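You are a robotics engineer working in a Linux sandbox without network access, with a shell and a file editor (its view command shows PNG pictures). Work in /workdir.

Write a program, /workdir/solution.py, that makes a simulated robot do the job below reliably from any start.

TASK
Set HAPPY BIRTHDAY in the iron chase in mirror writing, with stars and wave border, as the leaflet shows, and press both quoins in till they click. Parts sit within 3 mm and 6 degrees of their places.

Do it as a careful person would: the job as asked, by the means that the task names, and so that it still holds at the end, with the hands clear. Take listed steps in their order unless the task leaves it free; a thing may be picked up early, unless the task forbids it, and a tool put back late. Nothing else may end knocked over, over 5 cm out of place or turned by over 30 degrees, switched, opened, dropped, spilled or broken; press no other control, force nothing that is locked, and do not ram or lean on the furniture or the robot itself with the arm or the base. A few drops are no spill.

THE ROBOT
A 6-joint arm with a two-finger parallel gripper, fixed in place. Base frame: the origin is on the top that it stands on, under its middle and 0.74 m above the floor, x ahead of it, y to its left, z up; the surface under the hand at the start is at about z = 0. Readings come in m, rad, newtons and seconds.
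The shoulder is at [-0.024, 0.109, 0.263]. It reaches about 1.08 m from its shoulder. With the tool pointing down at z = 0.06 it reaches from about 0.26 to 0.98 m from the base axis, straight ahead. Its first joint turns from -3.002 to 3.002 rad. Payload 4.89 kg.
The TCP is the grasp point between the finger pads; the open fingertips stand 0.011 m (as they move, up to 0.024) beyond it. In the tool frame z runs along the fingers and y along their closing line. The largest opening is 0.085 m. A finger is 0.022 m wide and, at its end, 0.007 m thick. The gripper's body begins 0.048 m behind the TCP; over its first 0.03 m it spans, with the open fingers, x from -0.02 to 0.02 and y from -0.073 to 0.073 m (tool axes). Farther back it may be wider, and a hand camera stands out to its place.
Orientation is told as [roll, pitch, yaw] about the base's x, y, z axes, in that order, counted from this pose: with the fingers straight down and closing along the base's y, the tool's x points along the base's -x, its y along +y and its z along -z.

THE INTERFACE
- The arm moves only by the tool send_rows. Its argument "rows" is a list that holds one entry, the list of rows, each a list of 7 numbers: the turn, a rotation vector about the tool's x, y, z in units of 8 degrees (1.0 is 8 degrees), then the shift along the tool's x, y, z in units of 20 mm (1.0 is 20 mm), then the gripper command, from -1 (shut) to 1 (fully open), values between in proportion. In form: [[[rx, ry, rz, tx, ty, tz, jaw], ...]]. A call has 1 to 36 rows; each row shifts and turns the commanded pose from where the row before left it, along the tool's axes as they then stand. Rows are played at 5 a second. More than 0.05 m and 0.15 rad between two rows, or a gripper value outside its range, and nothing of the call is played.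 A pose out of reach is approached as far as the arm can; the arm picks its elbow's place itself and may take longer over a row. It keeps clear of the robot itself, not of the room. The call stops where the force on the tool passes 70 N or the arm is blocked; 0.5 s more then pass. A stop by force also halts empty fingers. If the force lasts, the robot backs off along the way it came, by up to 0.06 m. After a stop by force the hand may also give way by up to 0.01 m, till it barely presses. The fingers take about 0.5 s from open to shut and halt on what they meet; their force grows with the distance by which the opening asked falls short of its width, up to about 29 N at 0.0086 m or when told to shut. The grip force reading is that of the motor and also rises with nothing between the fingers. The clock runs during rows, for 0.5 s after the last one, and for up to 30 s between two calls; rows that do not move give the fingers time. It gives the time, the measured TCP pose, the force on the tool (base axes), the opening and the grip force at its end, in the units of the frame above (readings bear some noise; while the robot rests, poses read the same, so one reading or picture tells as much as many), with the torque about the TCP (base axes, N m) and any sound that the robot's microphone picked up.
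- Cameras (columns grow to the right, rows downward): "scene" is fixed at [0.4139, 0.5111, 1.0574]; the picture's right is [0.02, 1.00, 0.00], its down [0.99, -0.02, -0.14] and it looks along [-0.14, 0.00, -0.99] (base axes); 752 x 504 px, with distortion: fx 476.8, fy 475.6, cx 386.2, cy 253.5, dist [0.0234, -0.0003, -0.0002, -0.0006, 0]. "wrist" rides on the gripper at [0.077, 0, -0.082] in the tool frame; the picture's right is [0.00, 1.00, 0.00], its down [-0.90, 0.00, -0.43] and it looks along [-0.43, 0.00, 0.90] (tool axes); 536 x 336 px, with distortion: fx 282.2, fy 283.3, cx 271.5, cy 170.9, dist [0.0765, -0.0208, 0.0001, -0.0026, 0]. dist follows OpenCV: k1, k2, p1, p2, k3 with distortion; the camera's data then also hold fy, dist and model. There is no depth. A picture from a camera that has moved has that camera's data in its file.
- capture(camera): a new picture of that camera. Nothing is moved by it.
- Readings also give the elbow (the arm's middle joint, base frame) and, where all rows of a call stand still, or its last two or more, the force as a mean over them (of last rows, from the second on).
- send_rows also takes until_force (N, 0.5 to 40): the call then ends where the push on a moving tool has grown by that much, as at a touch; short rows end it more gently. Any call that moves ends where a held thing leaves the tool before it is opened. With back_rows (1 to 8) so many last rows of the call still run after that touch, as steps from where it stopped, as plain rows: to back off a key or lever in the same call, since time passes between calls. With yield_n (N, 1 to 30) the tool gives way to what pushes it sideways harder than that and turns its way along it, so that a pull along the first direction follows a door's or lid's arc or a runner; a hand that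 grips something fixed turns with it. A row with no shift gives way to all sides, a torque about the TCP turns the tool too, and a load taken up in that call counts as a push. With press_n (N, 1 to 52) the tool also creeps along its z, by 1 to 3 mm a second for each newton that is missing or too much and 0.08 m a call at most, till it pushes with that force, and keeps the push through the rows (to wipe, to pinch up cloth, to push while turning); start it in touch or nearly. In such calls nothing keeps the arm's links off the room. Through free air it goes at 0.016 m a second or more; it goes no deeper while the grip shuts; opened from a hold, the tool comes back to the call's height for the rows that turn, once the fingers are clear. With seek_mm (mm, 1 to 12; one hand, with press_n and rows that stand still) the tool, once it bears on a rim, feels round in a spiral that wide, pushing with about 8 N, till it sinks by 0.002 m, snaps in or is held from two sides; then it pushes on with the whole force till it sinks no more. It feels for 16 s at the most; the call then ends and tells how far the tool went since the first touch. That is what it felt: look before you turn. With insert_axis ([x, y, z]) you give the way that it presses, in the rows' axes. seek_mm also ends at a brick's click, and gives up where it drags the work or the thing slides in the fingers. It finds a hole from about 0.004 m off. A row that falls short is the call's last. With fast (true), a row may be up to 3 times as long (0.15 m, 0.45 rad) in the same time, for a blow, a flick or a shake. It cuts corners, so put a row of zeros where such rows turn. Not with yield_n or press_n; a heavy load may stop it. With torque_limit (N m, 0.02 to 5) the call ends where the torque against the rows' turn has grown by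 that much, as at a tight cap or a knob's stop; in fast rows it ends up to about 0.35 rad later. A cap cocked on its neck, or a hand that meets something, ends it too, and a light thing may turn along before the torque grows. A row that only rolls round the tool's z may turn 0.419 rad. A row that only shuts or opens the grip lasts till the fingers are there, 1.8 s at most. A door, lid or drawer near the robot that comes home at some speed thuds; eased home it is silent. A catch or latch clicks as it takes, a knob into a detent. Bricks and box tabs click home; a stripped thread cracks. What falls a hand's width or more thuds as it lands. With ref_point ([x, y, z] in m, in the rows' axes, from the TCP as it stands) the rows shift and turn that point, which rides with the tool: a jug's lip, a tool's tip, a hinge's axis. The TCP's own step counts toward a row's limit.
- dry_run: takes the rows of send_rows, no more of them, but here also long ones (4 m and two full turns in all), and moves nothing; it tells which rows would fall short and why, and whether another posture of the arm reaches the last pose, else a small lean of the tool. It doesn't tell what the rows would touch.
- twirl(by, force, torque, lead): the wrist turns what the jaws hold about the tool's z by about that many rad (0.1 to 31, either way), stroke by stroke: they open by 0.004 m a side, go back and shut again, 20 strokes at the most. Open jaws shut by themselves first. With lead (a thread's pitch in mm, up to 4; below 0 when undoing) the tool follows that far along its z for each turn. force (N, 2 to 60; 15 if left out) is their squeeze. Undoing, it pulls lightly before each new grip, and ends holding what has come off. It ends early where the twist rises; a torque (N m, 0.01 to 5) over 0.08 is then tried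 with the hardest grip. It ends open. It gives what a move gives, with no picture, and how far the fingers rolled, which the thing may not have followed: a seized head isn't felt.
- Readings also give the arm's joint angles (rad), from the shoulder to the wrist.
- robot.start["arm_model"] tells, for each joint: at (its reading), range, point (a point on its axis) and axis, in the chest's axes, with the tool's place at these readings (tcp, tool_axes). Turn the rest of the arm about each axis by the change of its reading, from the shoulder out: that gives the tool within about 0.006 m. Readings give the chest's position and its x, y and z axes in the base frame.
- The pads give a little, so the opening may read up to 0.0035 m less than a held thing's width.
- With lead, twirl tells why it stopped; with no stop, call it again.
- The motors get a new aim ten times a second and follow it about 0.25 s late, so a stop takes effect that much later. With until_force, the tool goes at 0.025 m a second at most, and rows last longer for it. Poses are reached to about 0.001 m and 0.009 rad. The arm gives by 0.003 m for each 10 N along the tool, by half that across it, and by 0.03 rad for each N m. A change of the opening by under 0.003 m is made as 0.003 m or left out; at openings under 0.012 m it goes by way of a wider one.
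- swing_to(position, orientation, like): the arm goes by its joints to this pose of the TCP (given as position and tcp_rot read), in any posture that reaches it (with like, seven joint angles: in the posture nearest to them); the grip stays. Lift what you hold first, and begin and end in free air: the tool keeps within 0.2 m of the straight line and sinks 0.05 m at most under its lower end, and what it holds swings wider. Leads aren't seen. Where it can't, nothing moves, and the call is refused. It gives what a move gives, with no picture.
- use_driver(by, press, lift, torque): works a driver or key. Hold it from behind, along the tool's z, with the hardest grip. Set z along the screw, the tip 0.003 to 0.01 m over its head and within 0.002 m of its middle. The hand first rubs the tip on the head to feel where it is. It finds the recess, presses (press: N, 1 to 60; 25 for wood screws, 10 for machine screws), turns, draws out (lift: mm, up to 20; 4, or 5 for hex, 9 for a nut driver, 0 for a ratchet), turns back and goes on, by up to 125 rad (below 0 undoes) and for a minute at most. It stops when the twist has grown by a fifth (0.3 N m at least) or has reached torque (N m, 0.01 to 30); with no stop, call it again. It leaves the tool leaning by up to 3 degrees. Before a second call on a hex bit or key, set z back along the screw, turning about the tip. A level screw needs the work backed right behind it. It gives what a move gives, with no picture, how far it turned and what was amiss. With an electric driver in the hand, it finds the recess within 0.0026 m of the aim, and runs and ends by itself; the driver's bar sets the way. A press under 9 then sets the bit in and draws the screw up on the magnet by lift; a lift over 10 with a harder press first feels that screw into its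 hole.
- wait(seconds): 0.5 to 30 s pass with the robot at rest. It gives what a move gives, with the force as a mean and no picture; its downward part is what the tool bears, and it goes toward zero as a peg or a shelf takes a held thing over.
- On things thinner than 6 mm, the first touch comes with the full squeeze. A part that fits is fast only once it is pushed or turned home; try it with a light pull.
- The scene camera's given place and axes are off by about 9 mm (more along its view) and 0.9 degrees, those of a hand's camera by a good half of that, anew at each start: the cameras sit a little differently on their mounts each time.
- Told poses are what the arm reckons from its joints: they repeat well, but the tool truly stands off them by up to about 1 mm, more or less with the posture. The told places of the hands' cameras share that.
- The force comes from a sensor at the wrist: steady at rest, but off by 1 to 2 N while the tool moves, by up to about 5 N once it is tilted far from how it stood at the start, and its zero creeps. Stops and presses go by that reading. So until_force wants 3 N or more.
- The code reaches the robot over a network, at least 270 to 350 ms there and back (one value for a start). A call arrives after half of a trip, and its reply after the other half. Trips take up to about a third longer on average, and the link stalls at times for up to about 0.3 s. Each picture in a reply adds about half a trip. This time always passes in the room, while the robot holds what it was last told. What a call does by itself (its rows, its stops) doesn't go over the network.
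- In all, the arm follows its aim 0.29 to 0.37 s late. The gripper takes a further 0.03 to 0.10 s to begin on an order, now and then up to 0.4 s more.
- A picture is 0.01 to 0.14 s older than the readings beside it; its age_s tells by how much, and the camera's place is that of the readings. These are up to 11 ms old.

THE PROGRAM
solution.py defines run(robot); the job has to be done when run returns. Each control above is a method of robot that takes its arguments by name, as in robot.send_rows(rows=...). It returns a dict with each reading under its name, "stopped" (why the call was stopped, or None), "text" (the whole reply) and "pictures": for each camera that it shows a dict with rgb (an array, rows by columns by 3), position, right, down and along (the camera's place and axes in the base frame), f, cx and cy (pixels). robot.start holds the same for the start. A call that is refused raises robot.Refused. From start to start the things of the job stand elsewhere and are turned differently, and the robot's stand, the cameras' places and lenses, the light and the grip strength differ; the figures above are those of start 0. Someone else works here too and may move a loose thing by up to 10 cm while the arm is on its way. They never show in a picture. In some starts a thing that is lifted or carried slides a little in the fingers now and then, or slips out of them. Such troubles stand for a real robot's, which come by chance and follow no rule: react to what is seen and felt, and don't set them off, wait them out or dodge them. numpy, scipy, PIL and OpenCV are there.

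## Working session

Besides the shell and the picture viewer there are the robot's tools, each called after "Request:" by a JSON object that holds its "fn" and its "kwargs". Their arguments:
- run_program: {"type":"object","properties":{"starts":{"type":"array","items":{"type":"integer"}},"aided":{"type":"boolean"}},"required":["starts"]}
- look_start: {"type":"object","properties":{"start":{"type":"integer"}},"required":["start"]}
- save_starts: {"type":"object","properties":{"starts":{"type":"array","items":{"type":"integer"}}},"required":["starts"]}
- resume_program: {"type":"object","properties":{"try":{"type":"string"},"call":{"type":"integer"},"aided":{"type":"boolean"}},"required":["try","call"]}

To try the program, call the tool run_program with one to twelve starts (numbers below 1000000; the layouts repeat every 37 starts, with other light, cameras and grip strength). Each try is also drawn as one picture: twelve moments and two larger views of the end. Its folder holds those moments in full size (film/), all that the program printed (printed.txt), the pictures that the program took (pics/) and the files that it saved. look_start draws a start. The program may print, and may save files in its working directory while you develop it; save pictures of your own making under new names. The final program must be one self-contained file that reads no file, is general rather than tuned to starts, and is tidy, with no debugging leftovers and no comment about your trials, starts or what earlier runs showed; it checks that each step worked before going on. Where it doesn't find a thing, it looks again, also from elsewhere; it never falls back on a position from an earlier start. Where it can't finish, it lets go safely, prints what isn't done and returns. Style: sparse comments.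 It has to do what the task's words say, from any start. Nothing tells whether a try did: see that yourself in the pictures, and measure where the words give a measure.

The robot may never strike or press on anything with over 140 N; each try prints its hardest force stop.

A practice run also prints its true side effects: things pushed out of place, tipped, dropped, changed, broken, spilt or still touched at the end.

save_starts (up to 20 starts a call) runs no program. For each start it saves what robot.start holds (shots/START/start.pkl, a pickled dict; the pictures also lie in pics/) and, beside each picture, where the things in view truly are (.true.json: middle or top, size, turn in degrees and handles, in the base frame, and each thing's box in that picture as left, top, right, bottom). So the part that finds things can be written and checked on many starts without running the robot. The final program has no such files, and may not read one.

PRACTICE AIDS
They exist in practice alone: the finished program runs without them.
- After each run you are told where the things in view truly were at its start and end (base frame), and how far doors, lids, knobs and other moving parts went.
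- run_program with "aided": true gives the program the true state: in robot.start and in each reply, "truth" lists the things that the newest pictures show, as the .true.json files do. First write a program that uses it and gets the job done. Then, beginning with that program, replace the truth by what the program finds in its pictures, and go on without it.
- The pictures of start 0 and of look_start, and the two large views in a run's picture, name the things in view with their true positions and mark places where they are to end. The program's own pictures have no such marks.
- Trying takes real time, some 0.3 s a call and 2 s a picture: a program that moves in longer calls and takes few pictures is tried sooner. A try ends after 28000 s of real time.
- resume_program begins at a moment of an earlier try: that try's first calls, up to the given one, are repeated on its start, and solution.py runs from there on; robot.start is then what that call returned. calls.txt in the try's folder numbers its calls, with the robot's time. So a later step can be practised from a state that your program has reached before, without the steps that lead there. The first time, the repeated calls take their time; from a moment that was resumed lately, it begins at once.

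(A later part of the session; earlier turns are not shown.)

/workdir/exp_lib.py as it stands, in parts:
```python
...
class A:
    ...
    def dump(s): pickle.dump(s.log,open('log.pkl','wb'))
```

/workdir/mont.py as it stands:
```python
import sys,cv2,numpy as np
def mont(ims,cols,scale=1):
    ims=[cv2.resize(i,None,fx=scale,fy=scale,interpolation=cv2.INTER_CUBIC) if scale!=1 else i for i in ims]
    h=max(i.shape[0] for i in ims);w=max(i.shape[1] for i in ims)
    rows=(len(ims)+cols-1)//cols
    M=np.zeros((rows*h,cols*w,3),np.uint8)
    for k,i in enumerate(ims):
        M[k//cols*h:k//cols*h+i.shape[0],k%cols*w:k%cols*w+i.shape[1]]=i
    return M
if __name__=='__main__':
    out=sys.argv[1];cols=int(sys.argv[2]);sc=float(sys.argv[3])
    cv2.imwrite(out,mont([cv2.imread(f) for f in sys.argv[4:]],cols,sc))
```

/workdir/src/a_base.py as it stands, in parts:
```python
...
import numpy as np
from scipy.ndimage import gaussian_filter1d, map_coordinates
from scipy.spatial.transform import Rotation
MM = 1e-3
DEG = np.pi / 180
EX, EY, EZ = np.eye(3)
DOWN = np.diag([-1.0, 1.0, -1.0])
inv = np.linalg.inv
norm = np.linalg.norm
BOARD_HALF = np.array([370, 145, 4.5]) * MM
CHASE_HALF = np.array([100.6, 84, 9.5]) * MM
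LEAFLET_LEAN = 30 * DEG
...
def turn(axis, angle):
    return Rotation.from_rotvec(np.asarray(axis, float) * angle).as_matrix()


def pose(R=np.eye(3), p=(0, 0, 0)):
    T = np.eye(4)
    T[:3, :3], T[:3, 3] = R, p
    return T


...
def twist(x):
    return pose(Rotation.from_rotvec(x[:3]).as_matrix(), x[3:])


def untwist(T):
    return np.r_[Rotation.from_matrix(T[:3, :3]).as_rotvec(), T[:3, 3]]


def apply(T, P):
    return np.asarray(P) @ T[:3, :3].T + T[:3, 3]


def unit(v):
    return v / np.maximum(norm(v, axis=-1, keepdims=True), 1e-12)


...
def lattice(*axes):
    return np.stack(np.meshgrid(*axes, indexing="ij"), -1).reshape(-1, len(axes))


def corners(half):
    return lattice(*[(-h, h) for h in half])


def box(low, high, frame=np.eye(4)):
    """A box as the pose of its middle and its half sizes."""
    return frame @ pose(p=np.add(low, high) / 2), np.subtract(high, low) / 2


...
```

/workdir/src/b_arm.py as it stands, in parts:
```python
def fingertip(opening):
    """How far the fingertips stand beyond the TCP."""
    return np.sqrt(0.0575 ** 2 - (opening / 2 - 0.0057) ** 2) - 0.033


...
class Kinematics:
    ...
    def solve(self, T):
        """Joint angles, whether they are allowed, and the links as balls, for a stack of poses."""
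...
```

Request:
{"fn": "run_program", "kwargs": {"starts": [2,4,5,6,8,22,25,31], "aided": true}}

```text
start 2: the program ran to its end; ended at 192 s after 104 calls; force stops 0; side effects: none; picture: runs/010_start2/film.png
truly, at the start (base frame, m): iron chase middle [0.151, -0.51, 0.019], turned 68.0 degrees; star block middle [0.237, -0.126, 0.017], turned 175.0 degrees; letter h block middle [0.334, -0.363, 0.021], turned 148.0 degrees; letter a block middle [0.186, -0.691, 0.021], turned 5.0 degrees; letter p block middle [0.277, -0.179, 0.021], turned -147.0 degrees; letter p block middle [0.24, -0.345, 0.021], turned -93.0 degrees; letter y block middle [0.287, -0.878, 0.021], turned 162.0 degrees; star block middle [0.368, -0.834, 0.021], turned 62.0 degrees; letter b block middle [0.318, -0.656, 0.021], turned 102.0 degrees; letter i block middle [0.251, -0.244, 0.021], turned -132.0 degrees; letter r block middle [0.218, -0.861, 0.021], turned 128.0 degrees; letter t block middle [0.125, -0.349, 0.021], turned -90.0 degrees; letter h block middle [0.144, -0.666, 0.021], turned 35.0 degrees; letter d block middle [0.087, -0.291, 0.009], turned -62.0 degrees; letter a block middle [0.175, -0.789, 0.021], turned -87.0 degrees; letter y block middle [0.336, -0.152, 0.021], turned -159.0 degrees
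truly, at the end (base frame, m): iron chase middle [0.151, -0.51, 0.019], turned 68.0 degrees; star block middle [0.237, -0.126, 0.017], turned 175.0 degrees; letter h block middle [0.334, -0.363, 0.021], turned 148.0 degrees; letter a block middle [0.186, -0.691, 0.021], turned 5.0 degrees; letter p block middle [0.277, -0.179, 0.021], turned -147.0 degrees; letter p block middle [0.24, -0.345, 0.021], turned -93.0 degrees; letter y block middle [0.287, -0.878, 0.021], turned 162.0 degrees; star block middle [0.368, -0.834, 0.021], turned 62.0 degrees; letter b block middle [0.318, -0.656, 0.021], turned 102.0 degrees; letter i block middle [0.251, -0.244, 0.021], turned -132.0 degrees; letter r block middle [0.218, -0.861, 0.021], turned 128.0 degrees; letter t block middle [0.125, -0.349, 0.021], turned -90.0 degrees; letter h block middle [0.144, -0.666, 0.021], turned 35.0 degrees; letter d block middle [0.087, -0.291, 0.009], turned -62.0 degrees; letter a block middle [0.175, -0.789, 0.021], turned -87.0 degrees; letter y block middle [0.336, -0.152, 0.021], turned -159.0 degrees
52 pictures 1 quoins

start 4: the program ran to its end; ended at 189 s after 108 calls; force stops 0; side effects: none; picture: runs/010_start4/film.png
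truly, at the start (base frame, m): iron chase middle [0.237, 0.562, 0.019], turned -132.0 degrees; star block middle [-0.085, 0.533, 0.021], turned 57.0 degrees; letter h block middle [-0.041, 0.554, 0.021], turned 57.0 degrees; letter a block middle [0.401, 0.599, 0.009], turned 98.0 degrees; letter p block middle [0.285, 0.362, 0.012], turned -137.0 degrees; letter p block middle [0.063, 0.575, 0.021], turned -142.0 degrees; letter y block middle [0.436, 0.853, 0.021], turned 57.0 degrees; star block middle [0.27, 0.865, 0.021], turned 83.0 degrees; letter b block middle [0.183, 0.844, 0.008], turned 165.0 degrees; letter i block middle [-0.028, 0.366, 0.021], turned -128.0 degrees; letter r block middle [0.287, 0.923, 0.021], turned -154.0 degrees; letter t block middle [0.244, 0.339, 0.012], turned 174.0 degrees; letter h block middle [0.354, 0.672, 0.021], turned 45.0 degrees; letter d block middle [0.11, 0.382, 0.021], turned 124.0 degrees; letter a block middle [0.456, 0.798, 0.021], turned 66.0 degrees; letter y block middle [-0.134, 0.444, 0.021], turned 17.0 degrees
truly, at the end (base frame, m): iron chase middle [0.237, 0.562, 0.019], turned -132.0 degrees; star block middle [-0.085, 0.533, 0.021], turned 57.0 degrees; letter h block middle [-0.041, 0.554, 0.021], turned 57.0 degrees; letter p block middle [0.285, 0.362, 0.012], turned -137.0 degrees; letter p block middle [0.063, 0.575, 0.021], turned -142.0 degrees; letter y block middle [0.436, 0.853, 0.021], turned 57.0 degrees; letter i block middle [-0.028, 0.366, 0.021], turned -128.0 degrees; letter t block middle [0.244, 0.339, 0.012], turned 174.0 degrees; letter d block middle [0.11, 0.382, 0.021], turned 124.0 degrees; letter a block middle [0.456, 0.798, 0.021], turned 66.0 degrees; wave border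 middle [0.127, 0.683, 0.021], turned 67.0 degrees; spring quoin middle [0.064, 0.492, 0.018], turned -59.0 degrees; spring quoin middle [0.029, 0.639, 0.018], turned -128.0 degrees; letter s block middle [0.12, 0.438, 0.021], turned 39.0 degrees; type work board middle [0.177, 0.615, 0.005], turned 45.0 degrees
54 pictures 1 quoins

start 5: the program ran to its end; ended at 176 s after 102 calls; force stops 0; side effects: none; picture: runs/010_start5/film.png
truly, at the start (base frame, m): iron chase middle [0.467, -0.287, 0.015], turned -41.0 degrees; star block middle [0.452, 0.123, 0.021], turned -9.0 degrees; letter h block middle [0.692, -0.228, 0.021], turned -149.0 degrees; letter a block middle [0.787, -0.465, 0.021], turned -165.0 degrees; letter p block middle [0.34, 0.051, 0.021], turned -88.0 degrees; letter p block middle [0.677, -0.17, 0.021], turned -136.0 degrees; letter y block middle [0.921, -0.383, 0.021], turned -141.0 degrees; star block middle [0.85, -0.36, 0.021], turned -71.0 degrees; letter b block middle [0.6, -0.017, 0.021], turned 115.0 degrees; letter i block middle [0.342, -0.049, 0.021], turned -12.0 degrees; letter r block middle [0.934, -0.277, 0.012], turned 63.0 degrees; letter t block middle [0.42, -0.023, 0.021], turned -83.0 degrees; letter h block middle [0.606, -0.419, 0.009], turned 179.0 degrees; letter d block middle [0.255, -0.168, 0.012], turned 81.0 degrees; letter a block middle [0.75, -0.44, 0.021], turned -42.0 degrees; letter y block middle [0.529, 0.098, 0.021], turned 79.0 degrees
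truly, at the end (base frame, m): iron chase middle [0.467, -0.287, 0.015], turned -41.0 degrees; star block middle [0.452, 0.123, 0.021], turned -9.0 degrees; letter h block middle [0.692, -0.228, 0.021], turned -149.0 degrees; letter a block middle [0.787, -0.465, 0.021], turned -165.0 degrees; letter p block middle [0.34, 0.051, 0.021], turned -88.0 degrees; letter p block middle [0.677, -0.17, 0.021], turned -136.0 degrees; letter y block middle [0.921, -0.383, 0.021], turned -141.0 degrees; star block middle [0.85, -0.36, 0.021], turned -71.0 degrees; letter b block middle [0.6, -0.017, 0.021], turned 115.0 degrees; letter i block middle [0.342, -0.049, 0.021], turned -12.0 degrees; letter r block middle [0.934, -0.277, 0.012], turned 63.0 degrees; letter t block middle [0.42, -0.023, 0.021], turned -83.0 degrees; letter h block middle [0.606, -0.419, 0.009], turned 179.0 degrees; letter d block middle [0.255, -0.168, 0.012], turned 81.0 degrees; letter a block middle [0.75, -0.44, 0.021], turned -42.0 degrees; letter y block middle [0.529, 0.098, 0.021], turned 79.0 degrees
trouble no free path survey
51 pictures 1 quoins

start 6: the program ran to its end; ended at 187 s after 111 calls; force stops 0; side effects: none; picture: runs/010_start6/film.png
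truly, at the start (base frame, m): iron chase middle [0.21, -0.535, 0.017], turned 177.0 degrees; star block middle [0.44, -0.256, 0.021], turned -170.0 degrees; letter h block middle [0.367, -0.428, 0.021], turned -144.0 degrees; letter a block middle [0.225, -0.782, 0.021], turned -96.0 degrees; letter p block middle [0.274, -0.194, 0.021], turned 99.0 degrees; letter p block middle [0.285, -0.41, 0.021], turned 148.0 degrees; letter y block middle [0.366, -0.942, 0.017], turned 11.0 degrees; star block middle [0.31, -0.856, 0.021], turned -128.0 degrees; letter b block middle [0.378, -0.713, 0.021], turned 69.0 degrees; letter i block middle [0.255, -0.241, 0.021], turned -112.0 degrees; letter r block middle [0.273, -0.911, 0.021], turned -85.0 degrees; letter t block middle [0.156, -0.386, 0.012], turned -178.0 degrees; letter h block middle [0.234, -0.716, 0.021], turned -40.0 degrees; letter d block middle [0.154, -0.291, 0.017], turned 123.0 degrees; letter a block middle [0.203, -0.819, 0.021], turned -92.0 degrees; letter y block middle [0.414, -0.201, 0.021], turned -58.0 degrees
truly, at the end (base frame, m): iron chase middle [0.21, -0.535, 0.017], turned 177.0 degrees; letter h block middle [0.398, -0.511, 0.021], turned -145.0 degrees; letter a block middle [0.225, -0.782, 0.021], turned -96.0 degrees; letter p block middle [0.274, -0.194, 0.021], turned 99.0 degrees; letter p block middle [0.285, -0.41, 0.021], turned 148.0 degrees; letter y block middle [0.366, -0.942, 0.017], turned 11.0 degrees; star block middle [0.31, -0.856, 0.021], turned -128.0 degrees; letter b block middle [0.378, -0.713, 0.021], turned 69.0 degrees; letter r block middle [0.273, -0.911, 0.021], turned -85.0 degrees; letter h block middle [0.234, -0.716, 0.021], turned -40.0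 degrees; wave border middle [0.471, -0.379, 0.009], turned -89.0 degrees; spring quoin middle [0.338, -0.533, 0.018], turned 178.0 degrees; letter e block middle [0.29, -0.782, 0.021], turned -84.0 degrees; letter n block middle [0.29, -0.725, 0.021], turned -90.0 degrees; type work board middle [0.31, -0.56, 0.005], turned -90.0 degrees; birthday forme leaflet middle [0.58, -0.56, 0.133], turned -90.0 degrees
trouble stopped in row 4: the arm was blocked; the commanded pose is now the measured one survey
trouble stopped in row 6: the arm was blocked (upper arm on something outside); the commanded pose is now the measured one survey
trouble stopped in row 13: the arm was blocked; the commanded pose is now the measured one top letter b block@0.378,-0.713
54 pictures 2 quoins

start 8: the program ran to its end; ended at 176 s after 104 calls; force stops 0; side effects: none; picture: runs/010_start8/film.png
truly, at the start (base frame, m): iron chase middle [0.275, -0.56, 0.019], turned -90.0 degrees; star block middle [0.45, -0.325, 0.021], turned -160.0 degrees; letter h block middle [0.45, -0.475, 0.021], turned 175.0 degrees; letter a block middle [0.238, -0.843, 0.021], turned -75.0 degrees; letter p block middle [0.276, -0.235, 0.021], turned 20.0 degrees; letter p block middle [0.468, -0.556, 0.01], turned -3.0 degrees; letter y block middle [0.289, -0.924, 0.021], turned 94.0 degrees; star block middle [0.353, -0.781, 0.021], turned 26.0 degrees; letter b block middle [0.406, -0.771, 0.021], turned 39.0 degrees; letter i block middle [0.146, -0.317, 0.006], turned 0.0 degrees; letter r block middle [0.342, -0.906, 0.021], turned 83.0 degrees; letter t block middle [0.053, -0.549, 0.012], turned 47.0 degrees; letter h block middle [0.239, -0.781, 0.021], turned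 -36.0 degrees; letter d block middle [0.301, -0.305, 0.021], turned 7.0 degrees; letter a block middle [0.103, -0.715, 0.012], turned 150.0 degrees; letter y block middle [0.401, -0.208, 0.021], turned 62.0 degrees
truly, at the end (base frame, m): iron chase middle [0.275, -0.56, 0.019], turned -90.0 degrees; star block middle [0.45, -0.325, 0.021], turned -160.0 degrees; letter h block middle [0.45, -0.475, 0.021], turned 175.0 degrees; letter a block middle [0.238, -0.843, 0.021], turned -75.0 degrees; letter p block middle [0.276, -0.235, 0.021], turned 20.0 degrees; letter p block middle [0.468, -0.556, 0.01], turned -3.0 degrees; letter y block middle [0.289, -0.924, 0.021], turned 94.0 degrees; star block middle [0.353, -0.781, 0.021], turned 26.0 degrees; letter b block middle [0.406, -0.771, 0.021], turned 39.0 degrees; letter i block middle [0.146, -0.317, 0.006], turned 0.0 degrees; letter r block middle [0.342, -0.906, 0.021], turned 83.0 degrees; letter t block middle [0.053, -0.549, 0.012], turned 47.0 degrees; letter h block middle [0.239, -0.781, 0.021], turned -36.0 degrees; letter d block middle [0.301, -0.305, 0.021], turned 7.0 degrees; letter a block middle [0.103, -0.715, 0.012], turned 150.0 degrees; wave border middle [0.405, -0.56, 0.021], turned -90.0 degrees
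trouble stopped in row 10: the arm was blocked; the commanded pose is now the measured one top letter p block@0.468,-0.556
trouble stopped in row 9: the arm was blocked (upper arm on something outside); the commanded pose is now the measured one side letter p block@0.468,-0.556
51 pictures 1 quoins

start 22: the program ran to its end; ended at 154 s after 88 calls; force stops 0; side effects: none; picture: runs/010_start22/film.png
truly, at the start (base frame, m): iron chase middle [0.275, -0.56, 0.019], turned -90.0 degrees; star block middle [0.406, -0.253, 0.021], turned -127.0 degrees; letter h block middle [0.345, -0.409, 0.021], turned -17.0 degrees; letter a block middle [0.243, -0.71, 0.021], turned 5.0 degrees; letter p block middle [0.331, -0.2, 0.021], turned 27.0 degrees; letter p block middle [0.405, -0.364, 0.021], turned 133.0 degrees; letter y block middle [0.298, -0.908, 0.021], turned -134.0 degrees; star block middle [0.462, -0.814, 0.019], turned 125.0 degrees; letter b block middle [0.423, -0.751, 0.021], turned 30.0 degrees; letter i block middle [0.09, -0.523, 0.012], turned 6.0 degrees; letter r block middle [0.414, -0.903, 0.021], turned 96.0 degrees; letter t block middle [0.282, -0.214, 0.021], turned -172.0 degrees; letter h block middle [0.202, -0.73, 0.021], turned -170.0 degrees; letter d block middle [0.178, -0.371, 0.021], turned 0.0 degrees; letter a block middle [0.154, -0.715, 0.017], turned -53.0 degrees; letter y block middle [0.464, -0.304, 0.018], turned -114.0 degrees
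truly, at the end (base frame, m): iron chase middle [0.275, -0.56, 0.019], turned -90.0 degrees; star block middle [0.406, -0.253, 0.021], turned -127.0 degrees; letter h block middle [0.345, -0.409, 0.021], turned -17.0 degrees; letter a block middle [0.243, -0.71, 0.021], turned 5.0 degrees; letter p block middle [0.405, -0.364, 0.021], turned 133.0 degrees; letter y block middle [0.298, -0.908, 0.021], turned -134.0 degrees; star block middle [0.462, -0.814, 0.019], turned 125.0 degrees; letter i block middle [0.09, -0.523, 0.012], turned 6.0 degrees; letter r block middle [0.414, -0.903, 0.021], turned 96.0 degrees; letter h block middle [0.202, -0.73, 0.021], turned -170.0 degrees; letter d block middle [0.178, -0.371, 0.021], turned 0.0 degrees; letter a block middle [0.154, -0.715, 0.017], turned -53.0 degrees; letter y block middle [0.464, -0.304, 0.018], turned -114.0 degrees; wave border middle [0.407, -0.569, 0.021], turned 84.0 degrees; spring quoin middle [0.473, -0.451, 0.011], turned -2.0 degrees; letter e block middle [0.29, -0.782, 0.021], turned -84.0 degrees
trouble no free path survey
trouble no free path survey
44 pictures 0 quoins

start 25: the program ran to its end; ended at 187 s after 104 calls; force stops 0; side effects: none; picture: runs/010_start25/film.png
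truly, at the start (base frame, m): iron chase middle [0.201, 0.59, 0.019], turned 45.0 degrees; star block middle [-0.093, 0.469, 0.021], turned -119.0 degrees; letter h block middle [-0.006, 0.584, 0.021], turned 0.0 degrees; letter a block middle [0.43, 0.728, 0.021], turned -15.0 degrees; letter p block middle [0.023, 0.379, 0.021], turned -82.0 degrees; letter p block middle [0.083, 0.642, 0.021], turned 7.0 degrees; letter y block middle [0.309, 0.9, 0.021], turned -141.0 degrees; star block middle [0.466, 0.861, 0.018], turned -68.0 degrees; letter b block middle [0.29, 0.785, 0.021], turned -48.0 degrees; letter i block middle [0.248, 0.454, 0.006], turned 124.0 degrees; letter r block middle [0.399, 0.891, 0.021], turned -103.0 degrees; letter t block middle [0.175, 0.422, 0.021], turned -167.0 degrees; letter h block middle [0.353, 0.654, 0.021], turned 31.0 degrees; letter d block middle [-0.017, 0.409, 0.021], turned -104.0 degrees; letter a block middle [0.449, 0.786, 0.021], turned 12.0 degrees; letter y block middle [-0.113, 0.422, 0.021], turned 118.0 degrees
truly, at the end (base frame, m): iron chase middle [0.201, 0.59, 0.019], turned 45.0 degrees; star block middle [-0.093, 0.469, 0.021], turned -119.0 degrees; letter h block middle [-0.006, 0.584, 0.021], turned 0.0 degrees; letter a block middle [0.43, 0.728, 0.021], turned -15.0 degrees; letter p block middle [0.023, 0.379, 0.021], turned -82.0 degrees; letter p block middle [0.083, 0.642, 0.021], turned 7.0 degrees; letter y block middle [0.309, 0.9, 0.021], turned -141.0 degrees; star block middle [0.466, 0.861, 0.018], turned -68.0 degrees; letter b block middle [0.29, 0.785, 0.021], turned -48.0 degrees; letter i block middle [0.248, 0.454, 0.006], turned 124.0 degrees; letter r block middle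 [0.399, 0.891, 0.021], turned -103.0 degrees; letter t block middle [0.175, 0.422, 0.021], turned -167.0 degrees; letter h block middle [0.353, 0.654, 0.021], turned 31.0 degrees; letter d block middle [-0.017, 0.409, 0.021], turned -104.0 degrees; letter a block middle [0.449, 0.786, 0.021], turned 12.0 degrees; letter y block middle [-0.113, 0.422, 0.021], turned 118.0 degrees
52 pictures 1 quoins

start 31: the program ran to its end; ended at 197 s after 106 calls; force stops 0; side effects: none; picture: runs/010_start31/film.png
truly, at the start (base frame, m): iron chase middle [0.233, 0.538, 0.017], turned 139.0 degrees; star block middle [-0.123, 0.406, 0.021], turned 63.0 degrees; letter h block middle [0.176, 0.704, 0.021], turned -62.0 degrees; letter a block middle [0.4, 0.701, 0.021], turned 106.0 degrees; letter p block middle [0.1, 0.393, 0.021], turned -121.0 degrees; letter p block middle [-0.091, 0.576, 0.01], turned -61.0 degrees; letter y block middle [0.315, 0.897, 0.021], turned -123.0 degrees; star block middle [0.302, 0.801, 0.021], turned -68.0 degrees; letter b block middle [0.245, 0.779, 0.021], turned -136.0 degrees; letter i block middle [0.025, 0.279, 0.021], turned -66.0 degrees; letter r block middle [0.413, 0.873, 0.021], turned 10.0 degrees; letter t block middle [-0.013, 0.434, 0.021], turned 51.0 degrees; letter h block middle [0.424, 0.754, 0.021], turned 54.0 degrees; letter d block middle [0.193, 0.335, 0.012], turned 80.0 degrees; letter a block middle [0.485, 0.822, 0.021], turned 87.0 degrees; letter y block middle [-0.099, 0.331, 0.01], turned 164.0 degrees
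truly, at the end (base frame, m): iron chase middle [0.233, 0.538, 0.017], turned 139.0 degrees; letter h block middle [0.176, 0.704, 0.021], turned -62.0 degrees; letter a block middle [0.4, 0.701, 0.021], turned 106.0 degrees; letter p block middle [0.1, 0.393, 0.021], turned -121.0 degrees; letter y block middle [0.315, 0.897, 0.021], turned -123.0 degrees; star block middle [0.302, 0.801, 0.021], turned -68.0 degrees; letter b block middle [0.245, 0.779, 0.021], turned -136.0 degrees; letter i block middle [0.025, 0.279, 0.021], turned -66.0 degrees; letter r block middle [0.413, 0.873, 0.021], turned 10.0 degrees; letter t block middle [-0.013, 0.434, 0.021], turned 51.0 degrees; letter h block middle [0.424, 0.754, 0.021], turned 54.0 degrees; letter d block middle [0.193, 0.335, 0.012], turned 80.0 degrees; letter a block middle [0.485, 0.822, 0.021], turned 87.0 degrees; wave border middle [0.062, 0.669, 0.021], turned -142.0 degrees; spring quoin middle [0.046, 0.576, 0.018], turned -175.0 degrees; spring quoin middle [0.227, 0.863, 0.018], turned 38.0 degrees
53 pictures 1 quoins
```

```bash
cd /workdir; cat > ex.py <<'E'
import sys,glob,os,time
os.chdir('/workdir')
exec(''.join(open('src/'+f).read() for f in sorted(os.listdir('src')) if f[1]=='_'))
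import pickle
from mont import mont
def save(n,im): cv2.imwrite('v/'+n+'.png',np.ascontiguousarray(im[...,::-1]) if im.ndim==3 else im)
def load(s,run='010'): return pickle.load(open(f'runs/{run}_start{s}/log.pkl','rb'))
S10=(2,4,5,6,8,22,25,31)
def tool_of(state): return pose(Rotation.from_euler("xyz", state["tcp_rot"]).as_matrix() @ DOWN, state["position"])
def yaw(T): return np.degrees(np.arctan2(T[1,0],T[0,0]))
np.set_printoptions(precision=3,suppress=True,linewidth=150)
E
cat > /tmp/a.py <<'E'
exec(open('/workdir/ex.py').read())
for s in S10:
    st,B,log=load(s);seen={}
    for tag,state,pic,tr in log:
        for t in tr or []:
            if 'block' not in t['name'] or t['name'][7:9] in('s ','e ','n '):seen[(t['name'],tuple(np.round(t['centre'],2)))]=t
    print(s,B[:2,3],round(yaw(B)))
    for t in seen.values():
        if 'chase' in t['name'] or ('block' in t['name'] and s!=6):continue
        print('  ',t['name'],t['centre'],t['yaw'],t['tilt'],t['foot_top_z'],t['size'] if s==6 else '')
E
python3 /tmp/a.py
```

```text
2 [ 0.256 -0.504] -90
4 [0.172 0.6  ] 46
5 [ 0.622 -0.228] -44
6 [ 0.322 -0.534] -90
8 [ 0.316 -0.576] -90
22 [ 0.298 -0.558] -90
25 [0.184 0.618] 46
31 [0.178 0.612] 46
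```

```bash
cd /workdir; cat > src/c_view.py <<'E'
class Optics:
    """What is learnt about the wrist camera: its error on the mount and its colour cast."""

    def __init__(self):
        self.error = np.eye(4)
        self.bench, self.board = 0.0, 0.6


class View:
    """A picture with its camera and its colour maps."""

    def __init__(self, picture, optics, hand=None):
        self.optics = optics
        axes = Rotation.from_matrix(np.c_[picture["right"], picture["down"], picture["along"]])
        self.told = pose(axes.as_matrix(), picture["position"])
        self.focal = np.array([picture["f"], picture.get("fy", picture["f"])])
        self.centre = np.array([picture["cx"], picture["cy"]])
        self.lens = np.array(picture.get("dist", np.zeros(5)), float)
        logs = np.log(cv2.GaussianBlur(picture["rgb"].astype(np.float32), (0, 0), 0.7) + 5)
        self.hue = logs[..., 0] - logs[..., 2]
        self.green = logs[..., 1] - (logs[..., 0] + logs[..., 2]) / 2
        self.light = logs[..., :2].mean(-1)
        self.free = np.zeros(self.hue.shape, np.uint8)
        self.free[3:-3, 3:-3] = 1
        if hand is not None:
            self.hide(*hand)

    @property
    def camera(self):
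        return self.told @ self.optics.error

    @property
    def warmth(self):
        """Ink is below 0, the bench 0, the board 1, type wood about 2 and brass above 3."""
        return (self.hue - self.optics.bench) / (self.optics.board - self.optics.bench)

    def hide(self, tool, opening):
        """Marks the pixels that the fingers cover."""
        half, tip = opening / 2, fingertip(opening)
        for side in (1, -1):
            pad = lattice((-0.012, 0.012), (side * (half - 0.0005), side * (half + 0.009)), (tip + 0.001, tip - 0.04))
            root = lattice((-0.021, 0.021), (0, side * (half + 0.04)), (tip - 0.04, tip - 0.05))
            for points in (pad, root):
                outline = cv2.convexHull(self.project(apply(tool, points), 3).astype(np.int32))
                cv2.fillConvexPoly(self.free, outline, 0)

    def project(self, P, limit=1.3):
        X = apply(inv(self.camera), P)
        xy = X[..., :2] / np.maximum(X[..., 2:], 1e-3)
        x, y = xy[..., 0], xy[..., 1]
        r = np.minimum(x * x + y * y, 1.7)
        k1, k2, p1, p2, k3 = self.lens
        gain = 1 + r * (k1 + r * (k2 + r * k3))
        x, y = np.clip(x, -limit, limit), np.clip(y, -limit, limit)
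        bent = np.stack([x * gain + 2 * p1 * x * y + p2 * (r + 2 * x * x),
                         y * gain + 2 * p2 * x * y + p1 * (r + 2 * y * y)], -1)
        return bent * self.focal + self.centre

    @staticmethod
    def pick(image, uv):
        flat = np.reshape(uv, (-1, 2))
        return map_coordinates(image, flat.T[::-1], np.float32, order=1).reshape(uv.shape[:-1])

    def sees(self, P, boxes=()):
        """Which points are in the picture, and behind neither the fingers nor one of the boxes."""
        seen = self.pick(self.free, self.project(P)) > 0.99
        for T, half in boxes:
            eye = apply(inv(T), self.camera[:3, 3])
            ray = apply(inv(T), P) - eye + 1e-12
            a, b = (-half - eye) / ray, (half - eye) / ray
            enter, leave = np.minimum(a, b).max(-1), np.maximum(a, b).min(-1)
            seen &= (enter > leave) | (enter > 1) | (leave < 0)
        return seen

    def match(self, image, P, tangent, outward, reach, signed=True):
        """Seeks a falling step across each edge point: offset (px), strength, and px per metre of motion."""
        camera = self.camera
        ray = P - camera[:3, 3]
        across = unit(np.cross(tangent, ray))
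        across *= np.sign((across * outward).sum(1))[:, None]
        uv = self.project(P)
        along = unit(self.project(P + 1e-4 * tangent) - uv)
        normal = along[:, ::-1] * (1, -1)
        gain = ((self.project(P + 1e-4 * across) - uv) * normal).sum(1, keepdims=True) / 1e-4
        normal *= np.sign(gain)
        steps = np.arange(-2 * np.ceil(reach) - 4, 2 * np.ceil(reach) + 5) / 2
        spots = uv[:, None] + steps[:, None] * normal[:, None]
        profile = sum(self.pick(image, spots + s * along[:, None]) for s in (-1, 0, 1)) / 3
        slope = -2 * gaussian_filter1d(profile, 1.2, order=1, mode="nearest")
        clear = minimum_filter1d(self.pick(self.free, spots), 9) > 0.99
        slope = (slope if signed else np.abs(slope)) * clear
        best = (slope * np.exp(-0.7 * (steps / reach) ** 2))[:, 3:-3].argmax(1) + 3
        a, b, c = (slope[np.arange(len(P)), best + k] for k in (-1, 0, 1))
        offset = steps[best] + np.clip((c - a) / np.maximum(2 * b - a - c, 1e-6) / 4, -0.5, 0.5)
        return offset, np.maximum(b, 0), across * np.abs(gain)


class Outline:
    """Points on the edges of a model, each with the two faces that meet there."""

    def __init__(self, edges, spacing):
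        rows = []
        for start, end, outward, face, other in edges:
            d = np.subtract(end, start)
            n = int(round(norm(d) / spacing))
            rows += [(start + d * (i + 0.5) / n, unit(d), outward, face, other) for i in range(n)]
        self.rows = np.array(rows, float)

    @classmethod
    def of_prism(cls, profile, length, spacing):
        """The silhouette edges of an anticlockwise (x, z) profile drawn out along y."""
        V = np.insert(np.array(profile, float), 1, 0, axis=1)
        normals = unit(np.cross(EY, np.roll(V, -1, 0) - V))
        edges, end = [], EY * length / 2
        for i, (a, b) in enumerate(zip(V, np.roll(V, -1, 0))):
            edges.append((a - end, a + end, normals[i] + normals[i - 1], normals[i], normals[i - 1]))
            edges += [(a + s * end, b + s * end, normals[i] + s * EY, normals[i], s * EY) for s in (1, -1)]
        return cls(edges, spacing)

    @classmethod
    def of_figures(cls, figures, height, spacing):
        """The outlines of flat figures that have their inside on the left."""
        edges = []
        for figure in figures:
            V = np.c_[figure, np.full(len(figure), height)]
            edges += [(a, b, unit(np.cross(b - a, EZ)), EZ, 0 * EZ) for a, b in zip(V, np.roll(V, -1, 0))]
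        return cls(edges, spacing)

    def visible(self, T, view, boxes=()):
        P, directions = apply(T, self.rows[:, 0]), self.rows[:, 1:] @ T[:3, :3].T
        facing = (directions[:, 2:] * unit(view.camera[:3, 3] - P)[:, None]).sum(-1)
        flat = ~self.rows[:, 4].any(1)
        keep = np.where(flat, facing[:, 0] > 0.3, (facing[:, 0] > 0) != (facing[:, 1] > 0)) & view.sees(P, boxes)
        return P[keep], directions[keep, 0], directions[keep, 1]


def rectangle(x0, x1, y0, y1):
    return np.array([(x0, y0), (x1, y0), (x1, y1), (x0, y1)], float)


def edge_terms(view, image, outline, T, reach, faint, boxes=(), signed=True):
    """Offsets, weights and their slopes for a twist of the body about its middle and of the camera."""
    P, tangent, outward = outline.visible(T, view, boxes)
    if not len(P):
        return np.zeros(0), np.zeros(0), np.zeros((0, 12))
    offset, strength, g = view.match(image, P, tangent, outward, reach, signed)
    weight = np.minimum(strength / faint, 1) ** 2 / (1 + (offset / (0.3 * reach)) ** 2) ** 2
    R, eye = view.camera[:3, :3], view.camera[:3, 3]
    return offset, weight, np.c_[np.cross(P - T[:3, 3], g), g, -np.cross(P - eye, g) @ R, -g @ R]


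def nudged(T, x):
    return pose(twist(x)[:3, :3] @ T[:3, :3], T[:3, 3] + x[3:])


def departure(T, start):
    """The nudge that takes start to T."""
    return np.r_[Rotation.from_matrix(T[:3, :3] @ start[:3, :3].T).as_rotvec(), T[:3, 3] - start[:3, 3]]


E
sed -i 's/from scipy.ndimage import gaussian_filter1d, map_coordinates/from scipy.ndimage import gaussian_filter1d, map_coordinates, minimum_filter1d/' src/a_base.py
cat > /tmp/a.py <<'E'
exec(open('/workdir/ex.py').read())
ims=[]
for s in S10:
    st,B,log=load(s);o=Optics()
    V=[View(p,o,(tool_of(a),a['opening'])) for t,a,p,_ in log if t in('survey','cal')]
    inn=apply(B,lattice(np.linspace(-.33,.33,34),np.linspace(-.11,.11,12),(0,)));out=apply(B,lattice(np.linspace(-.2,.45,34),np.linspace(-.3,-.19,6),(-.009,)))
    a=[np.median(v.pick(v.hue,v.project(inn[v.sees(inn)]))) for v in V if v.sees(inn).sum()>60];b=[np.median(v.pick(v.hue,v.project(out[v.sees(out)]))) for v in V if v.sees(out).sum()>40]
    print(s,np.round(a,2),np.round(b,2))
    o.bench,o.board=np.median(b),np.median(a)
    if s in(4,6,31,22):
      for v in (V[8],V[11]):
        w=np.clip((v.warmth+1)/5*255,0,255).astype(np.uint8);im=cv2.applyColorMap(w,cv2.COLORMAP_TURBO)[...,::-1]*(.6+.4*v.free[...,None])
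        g=np.clip((v.green-np.median(v.green))*400+128,0,255)
        ims+=[im.astype(np.uint8),np.dstack([g]*3).astype(np.uint8)]
save('a',mont(ims,4,.9))
E
python3 /tmp/a.py
```

```text
2 [0.36 0.32 0.31 0.36 0.35 0.3  0.26 0.34 0.37 0.11 0.24 0.24 0.36] [-0.09 -0.09 -0.09 -0.08 -0.09 -0.09 -0.09 -0.09 -0.09 -0.09 -0.09]
4 [0.56 0.56 0.52 0.57 0.59 0.53 0.52 0.55 0.27 0.52 0.22 0.55] [0.12 0.12 0.13 0.13 0.1  0.11]
5 [0.42 0.4  0.37 0.43 0.43 0.4  0.42 0.35 0.05 0.43] [-0.04 -0.04 -0.03 -0.03 -0.03 -0.04 -0.06 -0.05 -0.04 -0.03]
6 [0.5  0.45 0.43 0.5  0.49 0.44 0.43 0.33 0.37 0.27 0.47] [0.02 0.02 0.02 0.03 0.02 0.02 0.01 0.01 0.02 0.02]
8 [0.55 0.29 0.42 0.52 0.51 0.47 0.2  0.52 0.12 0.37 0.28 0.49] [0.06 0.06 0.06 0.06 0.05 0.05 0.05]
22 [0.47 0.34 0.38 0.47 0.46 0.38 0.02 0.43 0.2  0.33 0.2  0.43] [ 0.  0.  0. -0. -0. -0.]
25 [0.41 0.42 0.07 0.42 0.39 0.3  0.38 0.05 0.33 0.06 0.39] [-0.02 -0.02 -0.01 -0.02]
31 [0.48 0.5  0.47 0.48 0.44 0.43 0.47 0.24 0.43 0.15 0.46] [0.02 0.02 0.04 0.04 0.02 0.01 0.02]
```

View /workdir/v/a.png

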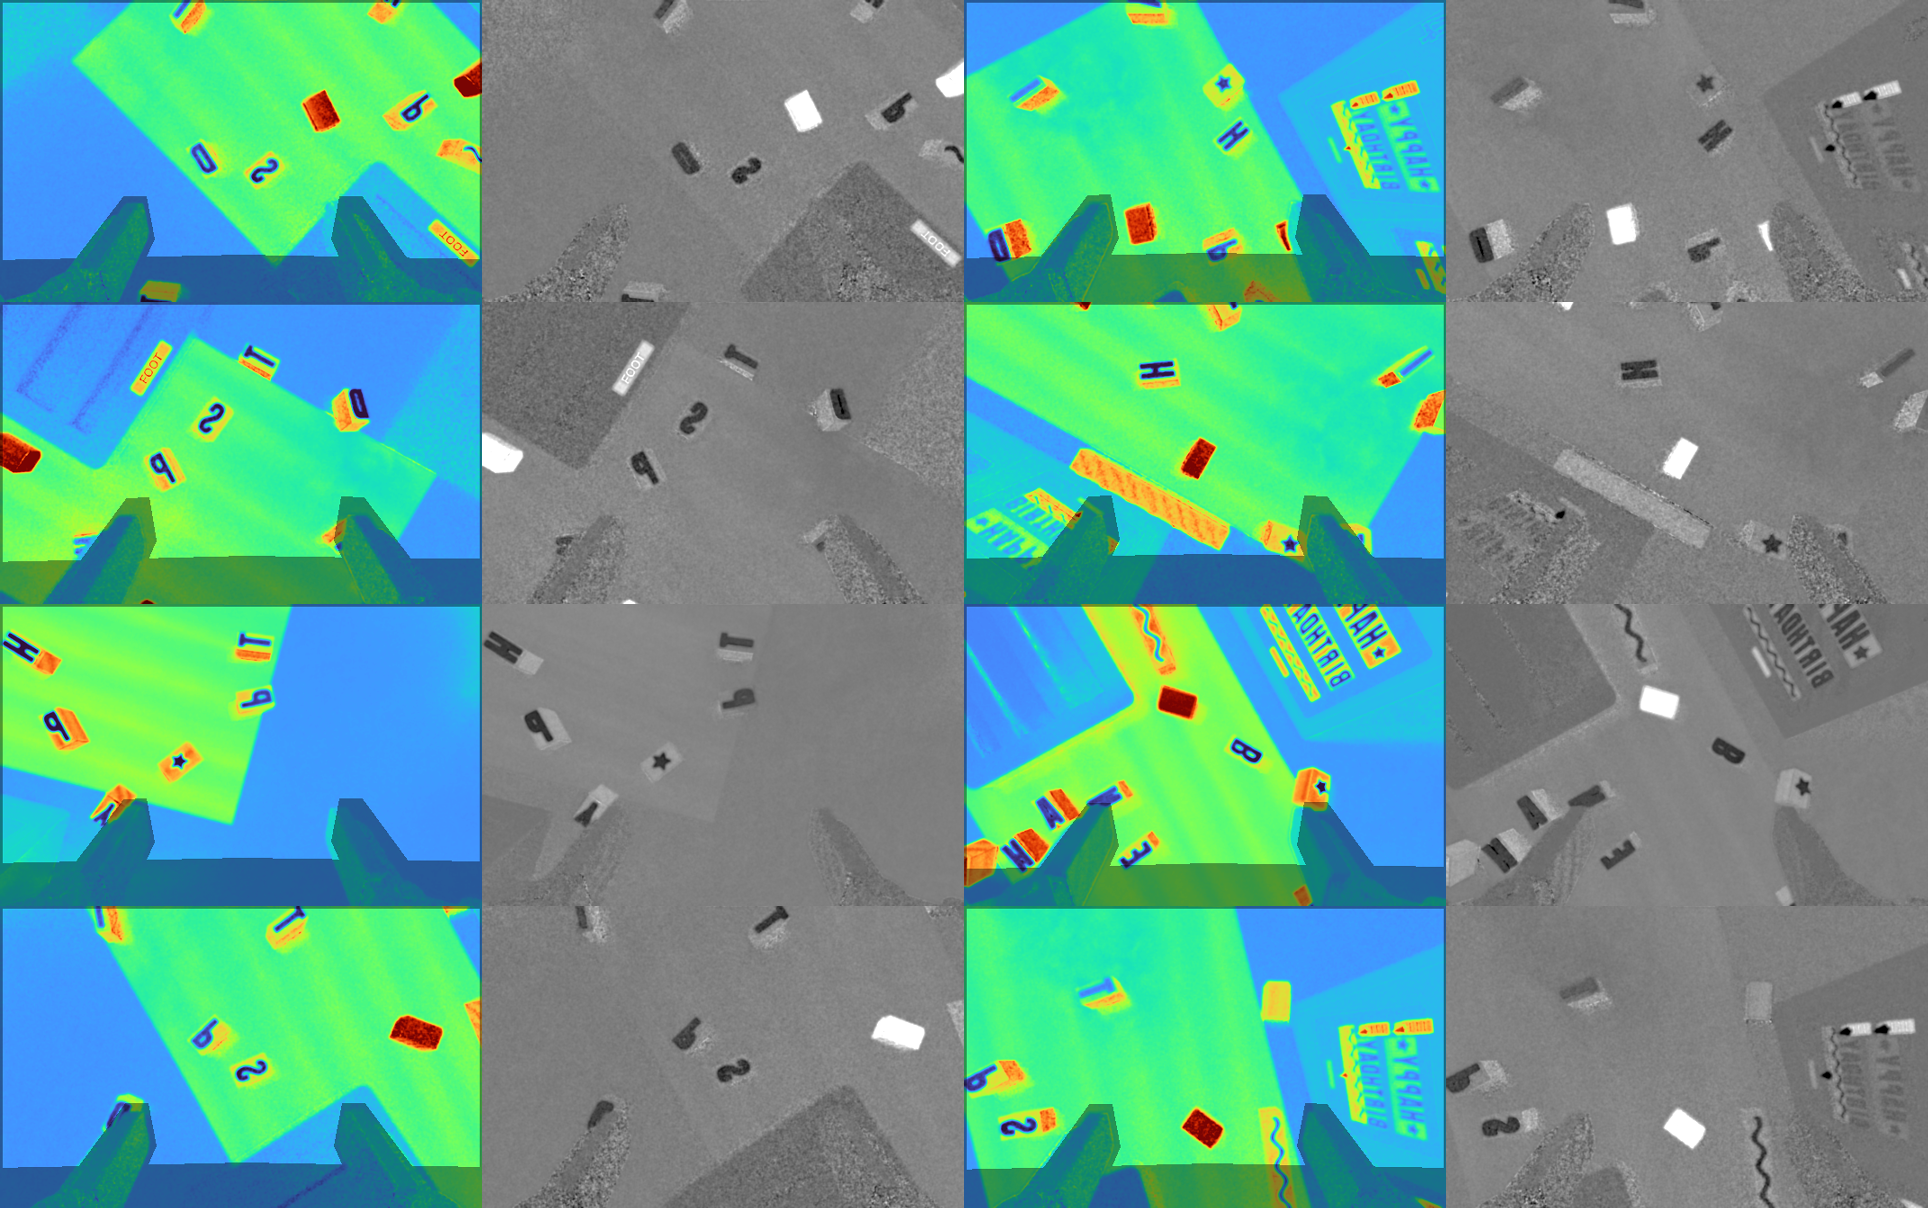

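```bash
cd /workdir; python3 - <<'E'
s=open('src/c_view.py').read()
s=s.replace("root = lattice((-0.021, 0.021), (0, side * (half + 0.04)), (tip - 0.04, tip - 0.05))","root = lattice((-0.021, 0.021), (side * (half - 0.002), side * (half + 0.04)), (tip - 0.036, tip - 0.05))")
s=s.replace("(side * (half - 0.0005), side * (half + 0.009)), (tip + 0.001, tip - 0.04))","(side * (half - 0.001), side * (half + 0.009)), (tip + 0.001, tip - 0.04))")
s+='''def normal_equations(terms, slack=0.4 * MM):
    """One picture's least squares; its camera, in the last three columns, may be off by about slack."""
    offset, weight, J = (np.concatenate(column) for column in zip(*terms))
    H, b = J.T @ (J * weight[:, None]), J.T @ (weight * offset)
    K = H[:, -3:] @ inv(H[-3:, -3:] + np.eye(3) / slack ** 2)
    return H - K @ H[-3:], b - K @ b[-3:]


def mosaic(views, name, P, boxes=()):
    """What each view's map of that name shows at the points; NaN where it does not see them."""
    return np.array([np.where(v.sees(P, boxes), v.pick(getattr(v, name), v.project(P)), np.nan) for v in views])


def mean_seen(stack):
    return np.nansum(stack, 0) / np.maximum(np.isfinite(stack).sum(0), 1)


'''
open('src/c_view.py','w').write(s)
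E
cat > src/d_bench.py <<'E'
CHANNELS = [rectangle(-78.5, 78.5, *span) * MM for span in ((27.4, 62.3), (-24.4, 10.6), (-59.3, -40.4))]
LABEL = rectangle(-25.2, 25.2, -78.4, -67) * MM
BOARD_OUTLINE = Outline.of_prism(rectangle(*corners(BOARD_HALF)[[0, -1]][:, ::2].T.ravel()), 2 * BOARD_HALF[1], 0.008)
LABEL_OUTLINE = Outline.of_figures([LABEL], CHASE_HALF[2], 0.003)
RIM_OUTLINE = Outline.of_figures(CHANNELS + [rectangle(*corners(CHASE_HALF[:2])[[0, -1]].T.ravel())], CHASE_HALF[2], 0.004)


def grid(x, y, step):
    xs, ys = np.arange(*x, step), np.arange(*y, step)
    return lattice(xs, ys, (0,)).reshape(len(xs), len(ys), 3)


def pattern_search(layers, step, size, angles):
    """For each angle the best score and cell; layers pair a map with a pattern as a function of x and y."""
    square, found = grid(*[(-size, size + step / 2)] * 2, step), []
    for angle in angles:
        x, y, _ = np.moveaxis(square @ turn(EZ, angle), -1, 0)
        score = sum(cv2.filter2D(np.float32(image), -1, np.float32(pattern(x, y)), borderType=cv2.BORDER_CONSTANT)
                    for image, pattern in layers)
        found.append((score.max(), angle, np.unravel_index(score.argmax(), score.shape)))
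    return sorted(found, reverse=True)


def find_board(picture):
    """The board's pose from the scene picture: x points away from the robot, y toward the leaflet."""
    view, step = View(picture, Optics()), 0.006
    P = grid((-0.8, 1.2), (-1.2, 1.2), step) + EZ * 2 * BOARD_HALF[2]
    wood = np.clip((mean_seen(mosaic([view], "hue", P)) - 0.25) / 0.1, 0, 1)

    def pattern(x, y):
        outside = np.maximum(np.abs(x) - BOARD_HALF[0], np.abs(y) - BOARD_HALF[1])
        return np.clip(-outside / step, -1, 1) * (np.abs(outside) < 0.04)

    _, angle, cell = pattern_search([(wood, pattern)], step, 0.48, np.arange(0, 180, 2) * DEG)[0]
    backward = turn(EZ, angle)[:, 0] @ P[cell] < 0
    return pose(turn(EZ, angle + np.pi * backward), P[cell] - EZ * BOARD_HALF[2])


def room_boxes(board, margin):
    """The leaflet, the shelf and the walls."""
    bench = board @ pose(p=-EZ * BOARD_HALF[2])
    leaflet = bench @ pose(turn(EX, -LEAFLET_LEAN), (0, 0.172, 0))
    boxes = [box((-0.27, 0, -0.02), (0.23, 0.1, 0.305), leaflet), box((-2, 0.06, 0.535), (1, 0.5, 1.2), bench),
             box((-2, 0.39, 0), (1, 0.6, 1), bench), box((0.62, -1, 0), (0.8, 1, 1), bench)]
    return [(T, half + margin) for T, half in boxes]


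def learn_colours(views, optics, board):
    on_board = apply(board, grid((-0.33, 0.33), (-0.11, 0.11), 0.01))
    on_bench = apply(board, grid((-0.2, 0.45), (-0.3, -0.19), 0.01))
    optics.board = np.nanpercentile(mosaic(views, "hue", on_board), 65)
    optics.bench = np.nanmedian(mosaic(views, "hue", on_bench))


def chase_terms(view, chase, reach, boxes=()):
    return [edge_terms(view, view.light, RIM_OUTLINE, chase, reach, 0.04, boxes, signed=False),
            edge_terms(view, view.green, LABEL_OUTLINE, chase, reach, 0.03, boxes)]


def calibrate(views, optics, board, chase, reaches):
    """Fits the board, the chase if it is given and the camera's mount together."""
    flat = [1e-5, 1e-5, 1, 1, 1, 1e-6]
    stiffness = 1 / np.square(flat + [0.1] * 3 + [0.02] * 3 + [0.01] * 3 + [0.005] * 3)
    for reach in reaches:
        H, b = np.diag(stiffness), -stiffness * np.r_[np.zeros(12), untwist(optics.error)]
        for view in views:
            covered = [] if chase is None else [(chase, CHASE_HALF)]
            edges = edge_terms(view, np.clip(view.warmth, -0.2, 1.2), BOARD_OUTLINE, board, reach, 0.15, covered)
            terms = [(*edges[:2], np.insert(edges[2], [6] * 6, 0, axis=1))]
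            if covered:
                terms += [(r, w, np.insert(J, [0] * 6, 0, axis=1)) for r, w, J in chase_terms(view, chase, reach)]
            dH, db = normal_equations(terms)
            H, b = H + dH, b + db
        x = np.linalg.solve(H, b)
        board, optics.error = nudged(board, x[:6]), optics.error @ twist(x[12:])
        chase = None if chase is None else nudged(chase, x[6:12])
    return board, chase


def fit_chase(views, start, reaches, spread, boxes=()):
    """The chase's pose near start, and the share of its edges that were found."""
    chase, stiffness = start, 1 / np.square(spread)
    for reach in reaches:
        H, b, weights = np.diag(stiffness), -stiffness * departure(chase, start), [np.zeros(20)]
        for view in views:
            terms = chase_terms(view, chase, reach, boxes)
            dH, db = normal_equations(terms, 0.4 * MM if len(views) > 1 else 1e-6)
            H, b = H + dH[:6, :6], b + db[:6]
            weights += [weight for _, weight, _ in terms]
        chase = nudged(chase, np.linalg.solve(H, b))
    return chase, np.concatenate(weights).mean()


def find_chase(views, board, boxes=()):
    step = 0.002
    P = apply(board, grid((-0.4, 0.4), (-0.34, 0.16), step) + EZ * (BOARD_HALF[2] + 2 * CHASE_HALF[2]))
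    yellow = mean_seen(mosaic(views, "green", P))
    yellow = np.clip((yellow - np.median(yellow)) / 0.15, 0, 1)
    cold = np.clip(2 - 3 * mean_seen(mosaic(views, "warmth", P)), -1, 1)

    def inside(x, y, figure, margin=0.0):
        (x0, y0), (x1, y1) = figure.min(0) - margin, figure.max(0) + margin
        return 1.0 * ((x > x0) & (x < x1) & (y > y0) & (y < y1))

    def label(x, y):
        return 4 * (3 * inside(x, y, LABEL) - inside(x, y, LABEL, 0.008))

    def iron(x, y):
        return 0.1 * (inside(x, y, corners(CHASE_HALF[:2])) - inside(x, y, LABEL))

    found = pattern_search([(yellow, label), (cold, iron)], step, 0.134, np.arange(0, 360, 3) * DEG)
    fits = []
    for _, angle, cell in found[:5]:
        start = pose(board[:3, :3] @ turn(EZ, angle), P[cell] - EZ * CHASE_HALF[2])
        fits.append(fit_chase(views, start, (8, 8, 6, 4, 3, 2), [0.05] * 3 + [0.01, 0.01, 0.004], boxes))
    return max(fits, key=lambda fit: fit[1])


E
cat > /tmp/a.py <<'E'
exec(open('/workdir/ex.py').read())
out={}
for s in S10:
    st,B,log=load(s);o=Optics();t0=time.time()
    B=find_board(st['pictures']['scene']);B0=B
    V=[View(p,o,(tool_of(a),a['opening'])) for t,a,p,_ in log if t in('survey','cal')]
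    learn_colours(V,o,B);t1=time.time()
    B,_=calibrate(V,o,B,None,(35,25,16,10,6,4));e0=untwist(o.error);t2=time.time()
    C,sc=find_chase(V,B);t3=time.time()
    B,C=calibrate(V,o,B,C,(4,3,2,2));t4=time.time()
    tr=st['truth'][0]
    print(s,'B',B[:2,3]*1e3,round(yaw(B),2),(B0[:2,3]-B[:2,3])*1e3,'C',(C[:3,3]-tr['centre'])*1e3,round(yaw(C)-tr['yaw'],1),'tilt',round(np.degrees(np.arccos(C[2,2])),2),tr['tilt'],round(sc,2),round(fit_chase(V,C,(2,),[1e-5]*6)[1],2),np.diff([t0,t1,t2,t3,t4]).round(1))
    print('    ',e0*1e3,untwist(o.error)*1e3)
    out[s]=(o.error,o.bench,o.board,B,C)
pickle.dump(out,open('cal10.pkl','wb'))
E
python3 /tmp/a.py
```

```text
2 B [ 261.005 -510.921] -90.03 [-5.005  6.921] C [ 0.927 -0.356 -2.572] 0.0 tilt 0.26 0 0.36 0.38 [1.1 0.2 3.9 0.3]
     [ 6.032  2.798 -3.602  0.998  7.809 -9.908] [ 5.302  1.259 -3.808  1.592  7.582 -9.433]
4 B [177.678 614.5  ] 44.96 [ -5.678 -14.5  ] C [ 0.866 -0.248 -1.945] -0.1 tilt 0.43 0 0.27 0.36 [1.  0.4 6.3 0.3]
     [-6.617  5.771  3.016  2.34   0.383 -7.208] [-5.133  3.989  2.745  3.275  0.457 -7.073]
5 B [ 621.794 -214.417] -44.71 [  0.206 -13.583] C [ -2.702 -10.264   9.831] 0.2 tilt 1.9 4 0.13 0.15 [1.  0.2 5.  0.4]
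     [ -0.447 -23.151 -12.114   2.732  -2.621 -17.998] [ -3.813 -24.153  -9.658   2.901  -3.42  -18.125]
6 B [ 310.565 -554.366] -90.05 [11.435 20.366] C [ 0.45  -0.804 -1.073] 0.1 tilt 1.21 1 0.34 0.46 [1.3 0.3 4.9 0.3]
     [ 3.116  2.253  4.193  0.809 -1.099  7.865] [-0.858  1.323  3.434  0.628 -2.12   7.691]
8 B [ 310.839 -560.005] -89.98 [  5.161 -15.995] C [ 0.667 -0.237 -1.926] 0.1 tilt 0.1 0 0.43 0.48 [1.3 0.3 4.8 0.4]
     [-1.431 -5.997 -5.647  2.517 -2.679  1.147] [-4.972 -5.541 -5.64   2.056 -3.855  1.524]
22 B [ 310.812 -558.742] -90.0 [-12.812   0.742] C [ 1.063  1.137 -1.226] 0.0 tilt 0.25 0 0.44 0.42 [1.2 0.3 3.9 0.2]
     [-2.009 -2.131 -5.588  3.312 -0.389 -6.762] [-3.008 -0.065 -5.296  2.841 -0.654 -6.973]
25 B [176.195 615.941] 45.02 [7.805 8.059] C [-0.04   1.476 -1.692] 0.0 tilt 0.28 0 0.34 0.43 [1.  0.3 4.4 0.4]
     [ 0.677  4.407 -9.198 -3.686  5.216 -8.085] [-1.533  5.707 -9.838 -4.283  4.06  -7.942]
31 B [175.858 613.528] 45.01 [ 2.142 -1.528] C [-1.109 -1.619 -1.688] 0.1 tilt 1.03 1 0.29 0.4 [1.5 0.4 6.1 0.5]
     [-6.045  7.898  2.816 -1.375  0.54   2.568] [-5.976  8.645  2.754 -1.181  0.01   3.217]
```

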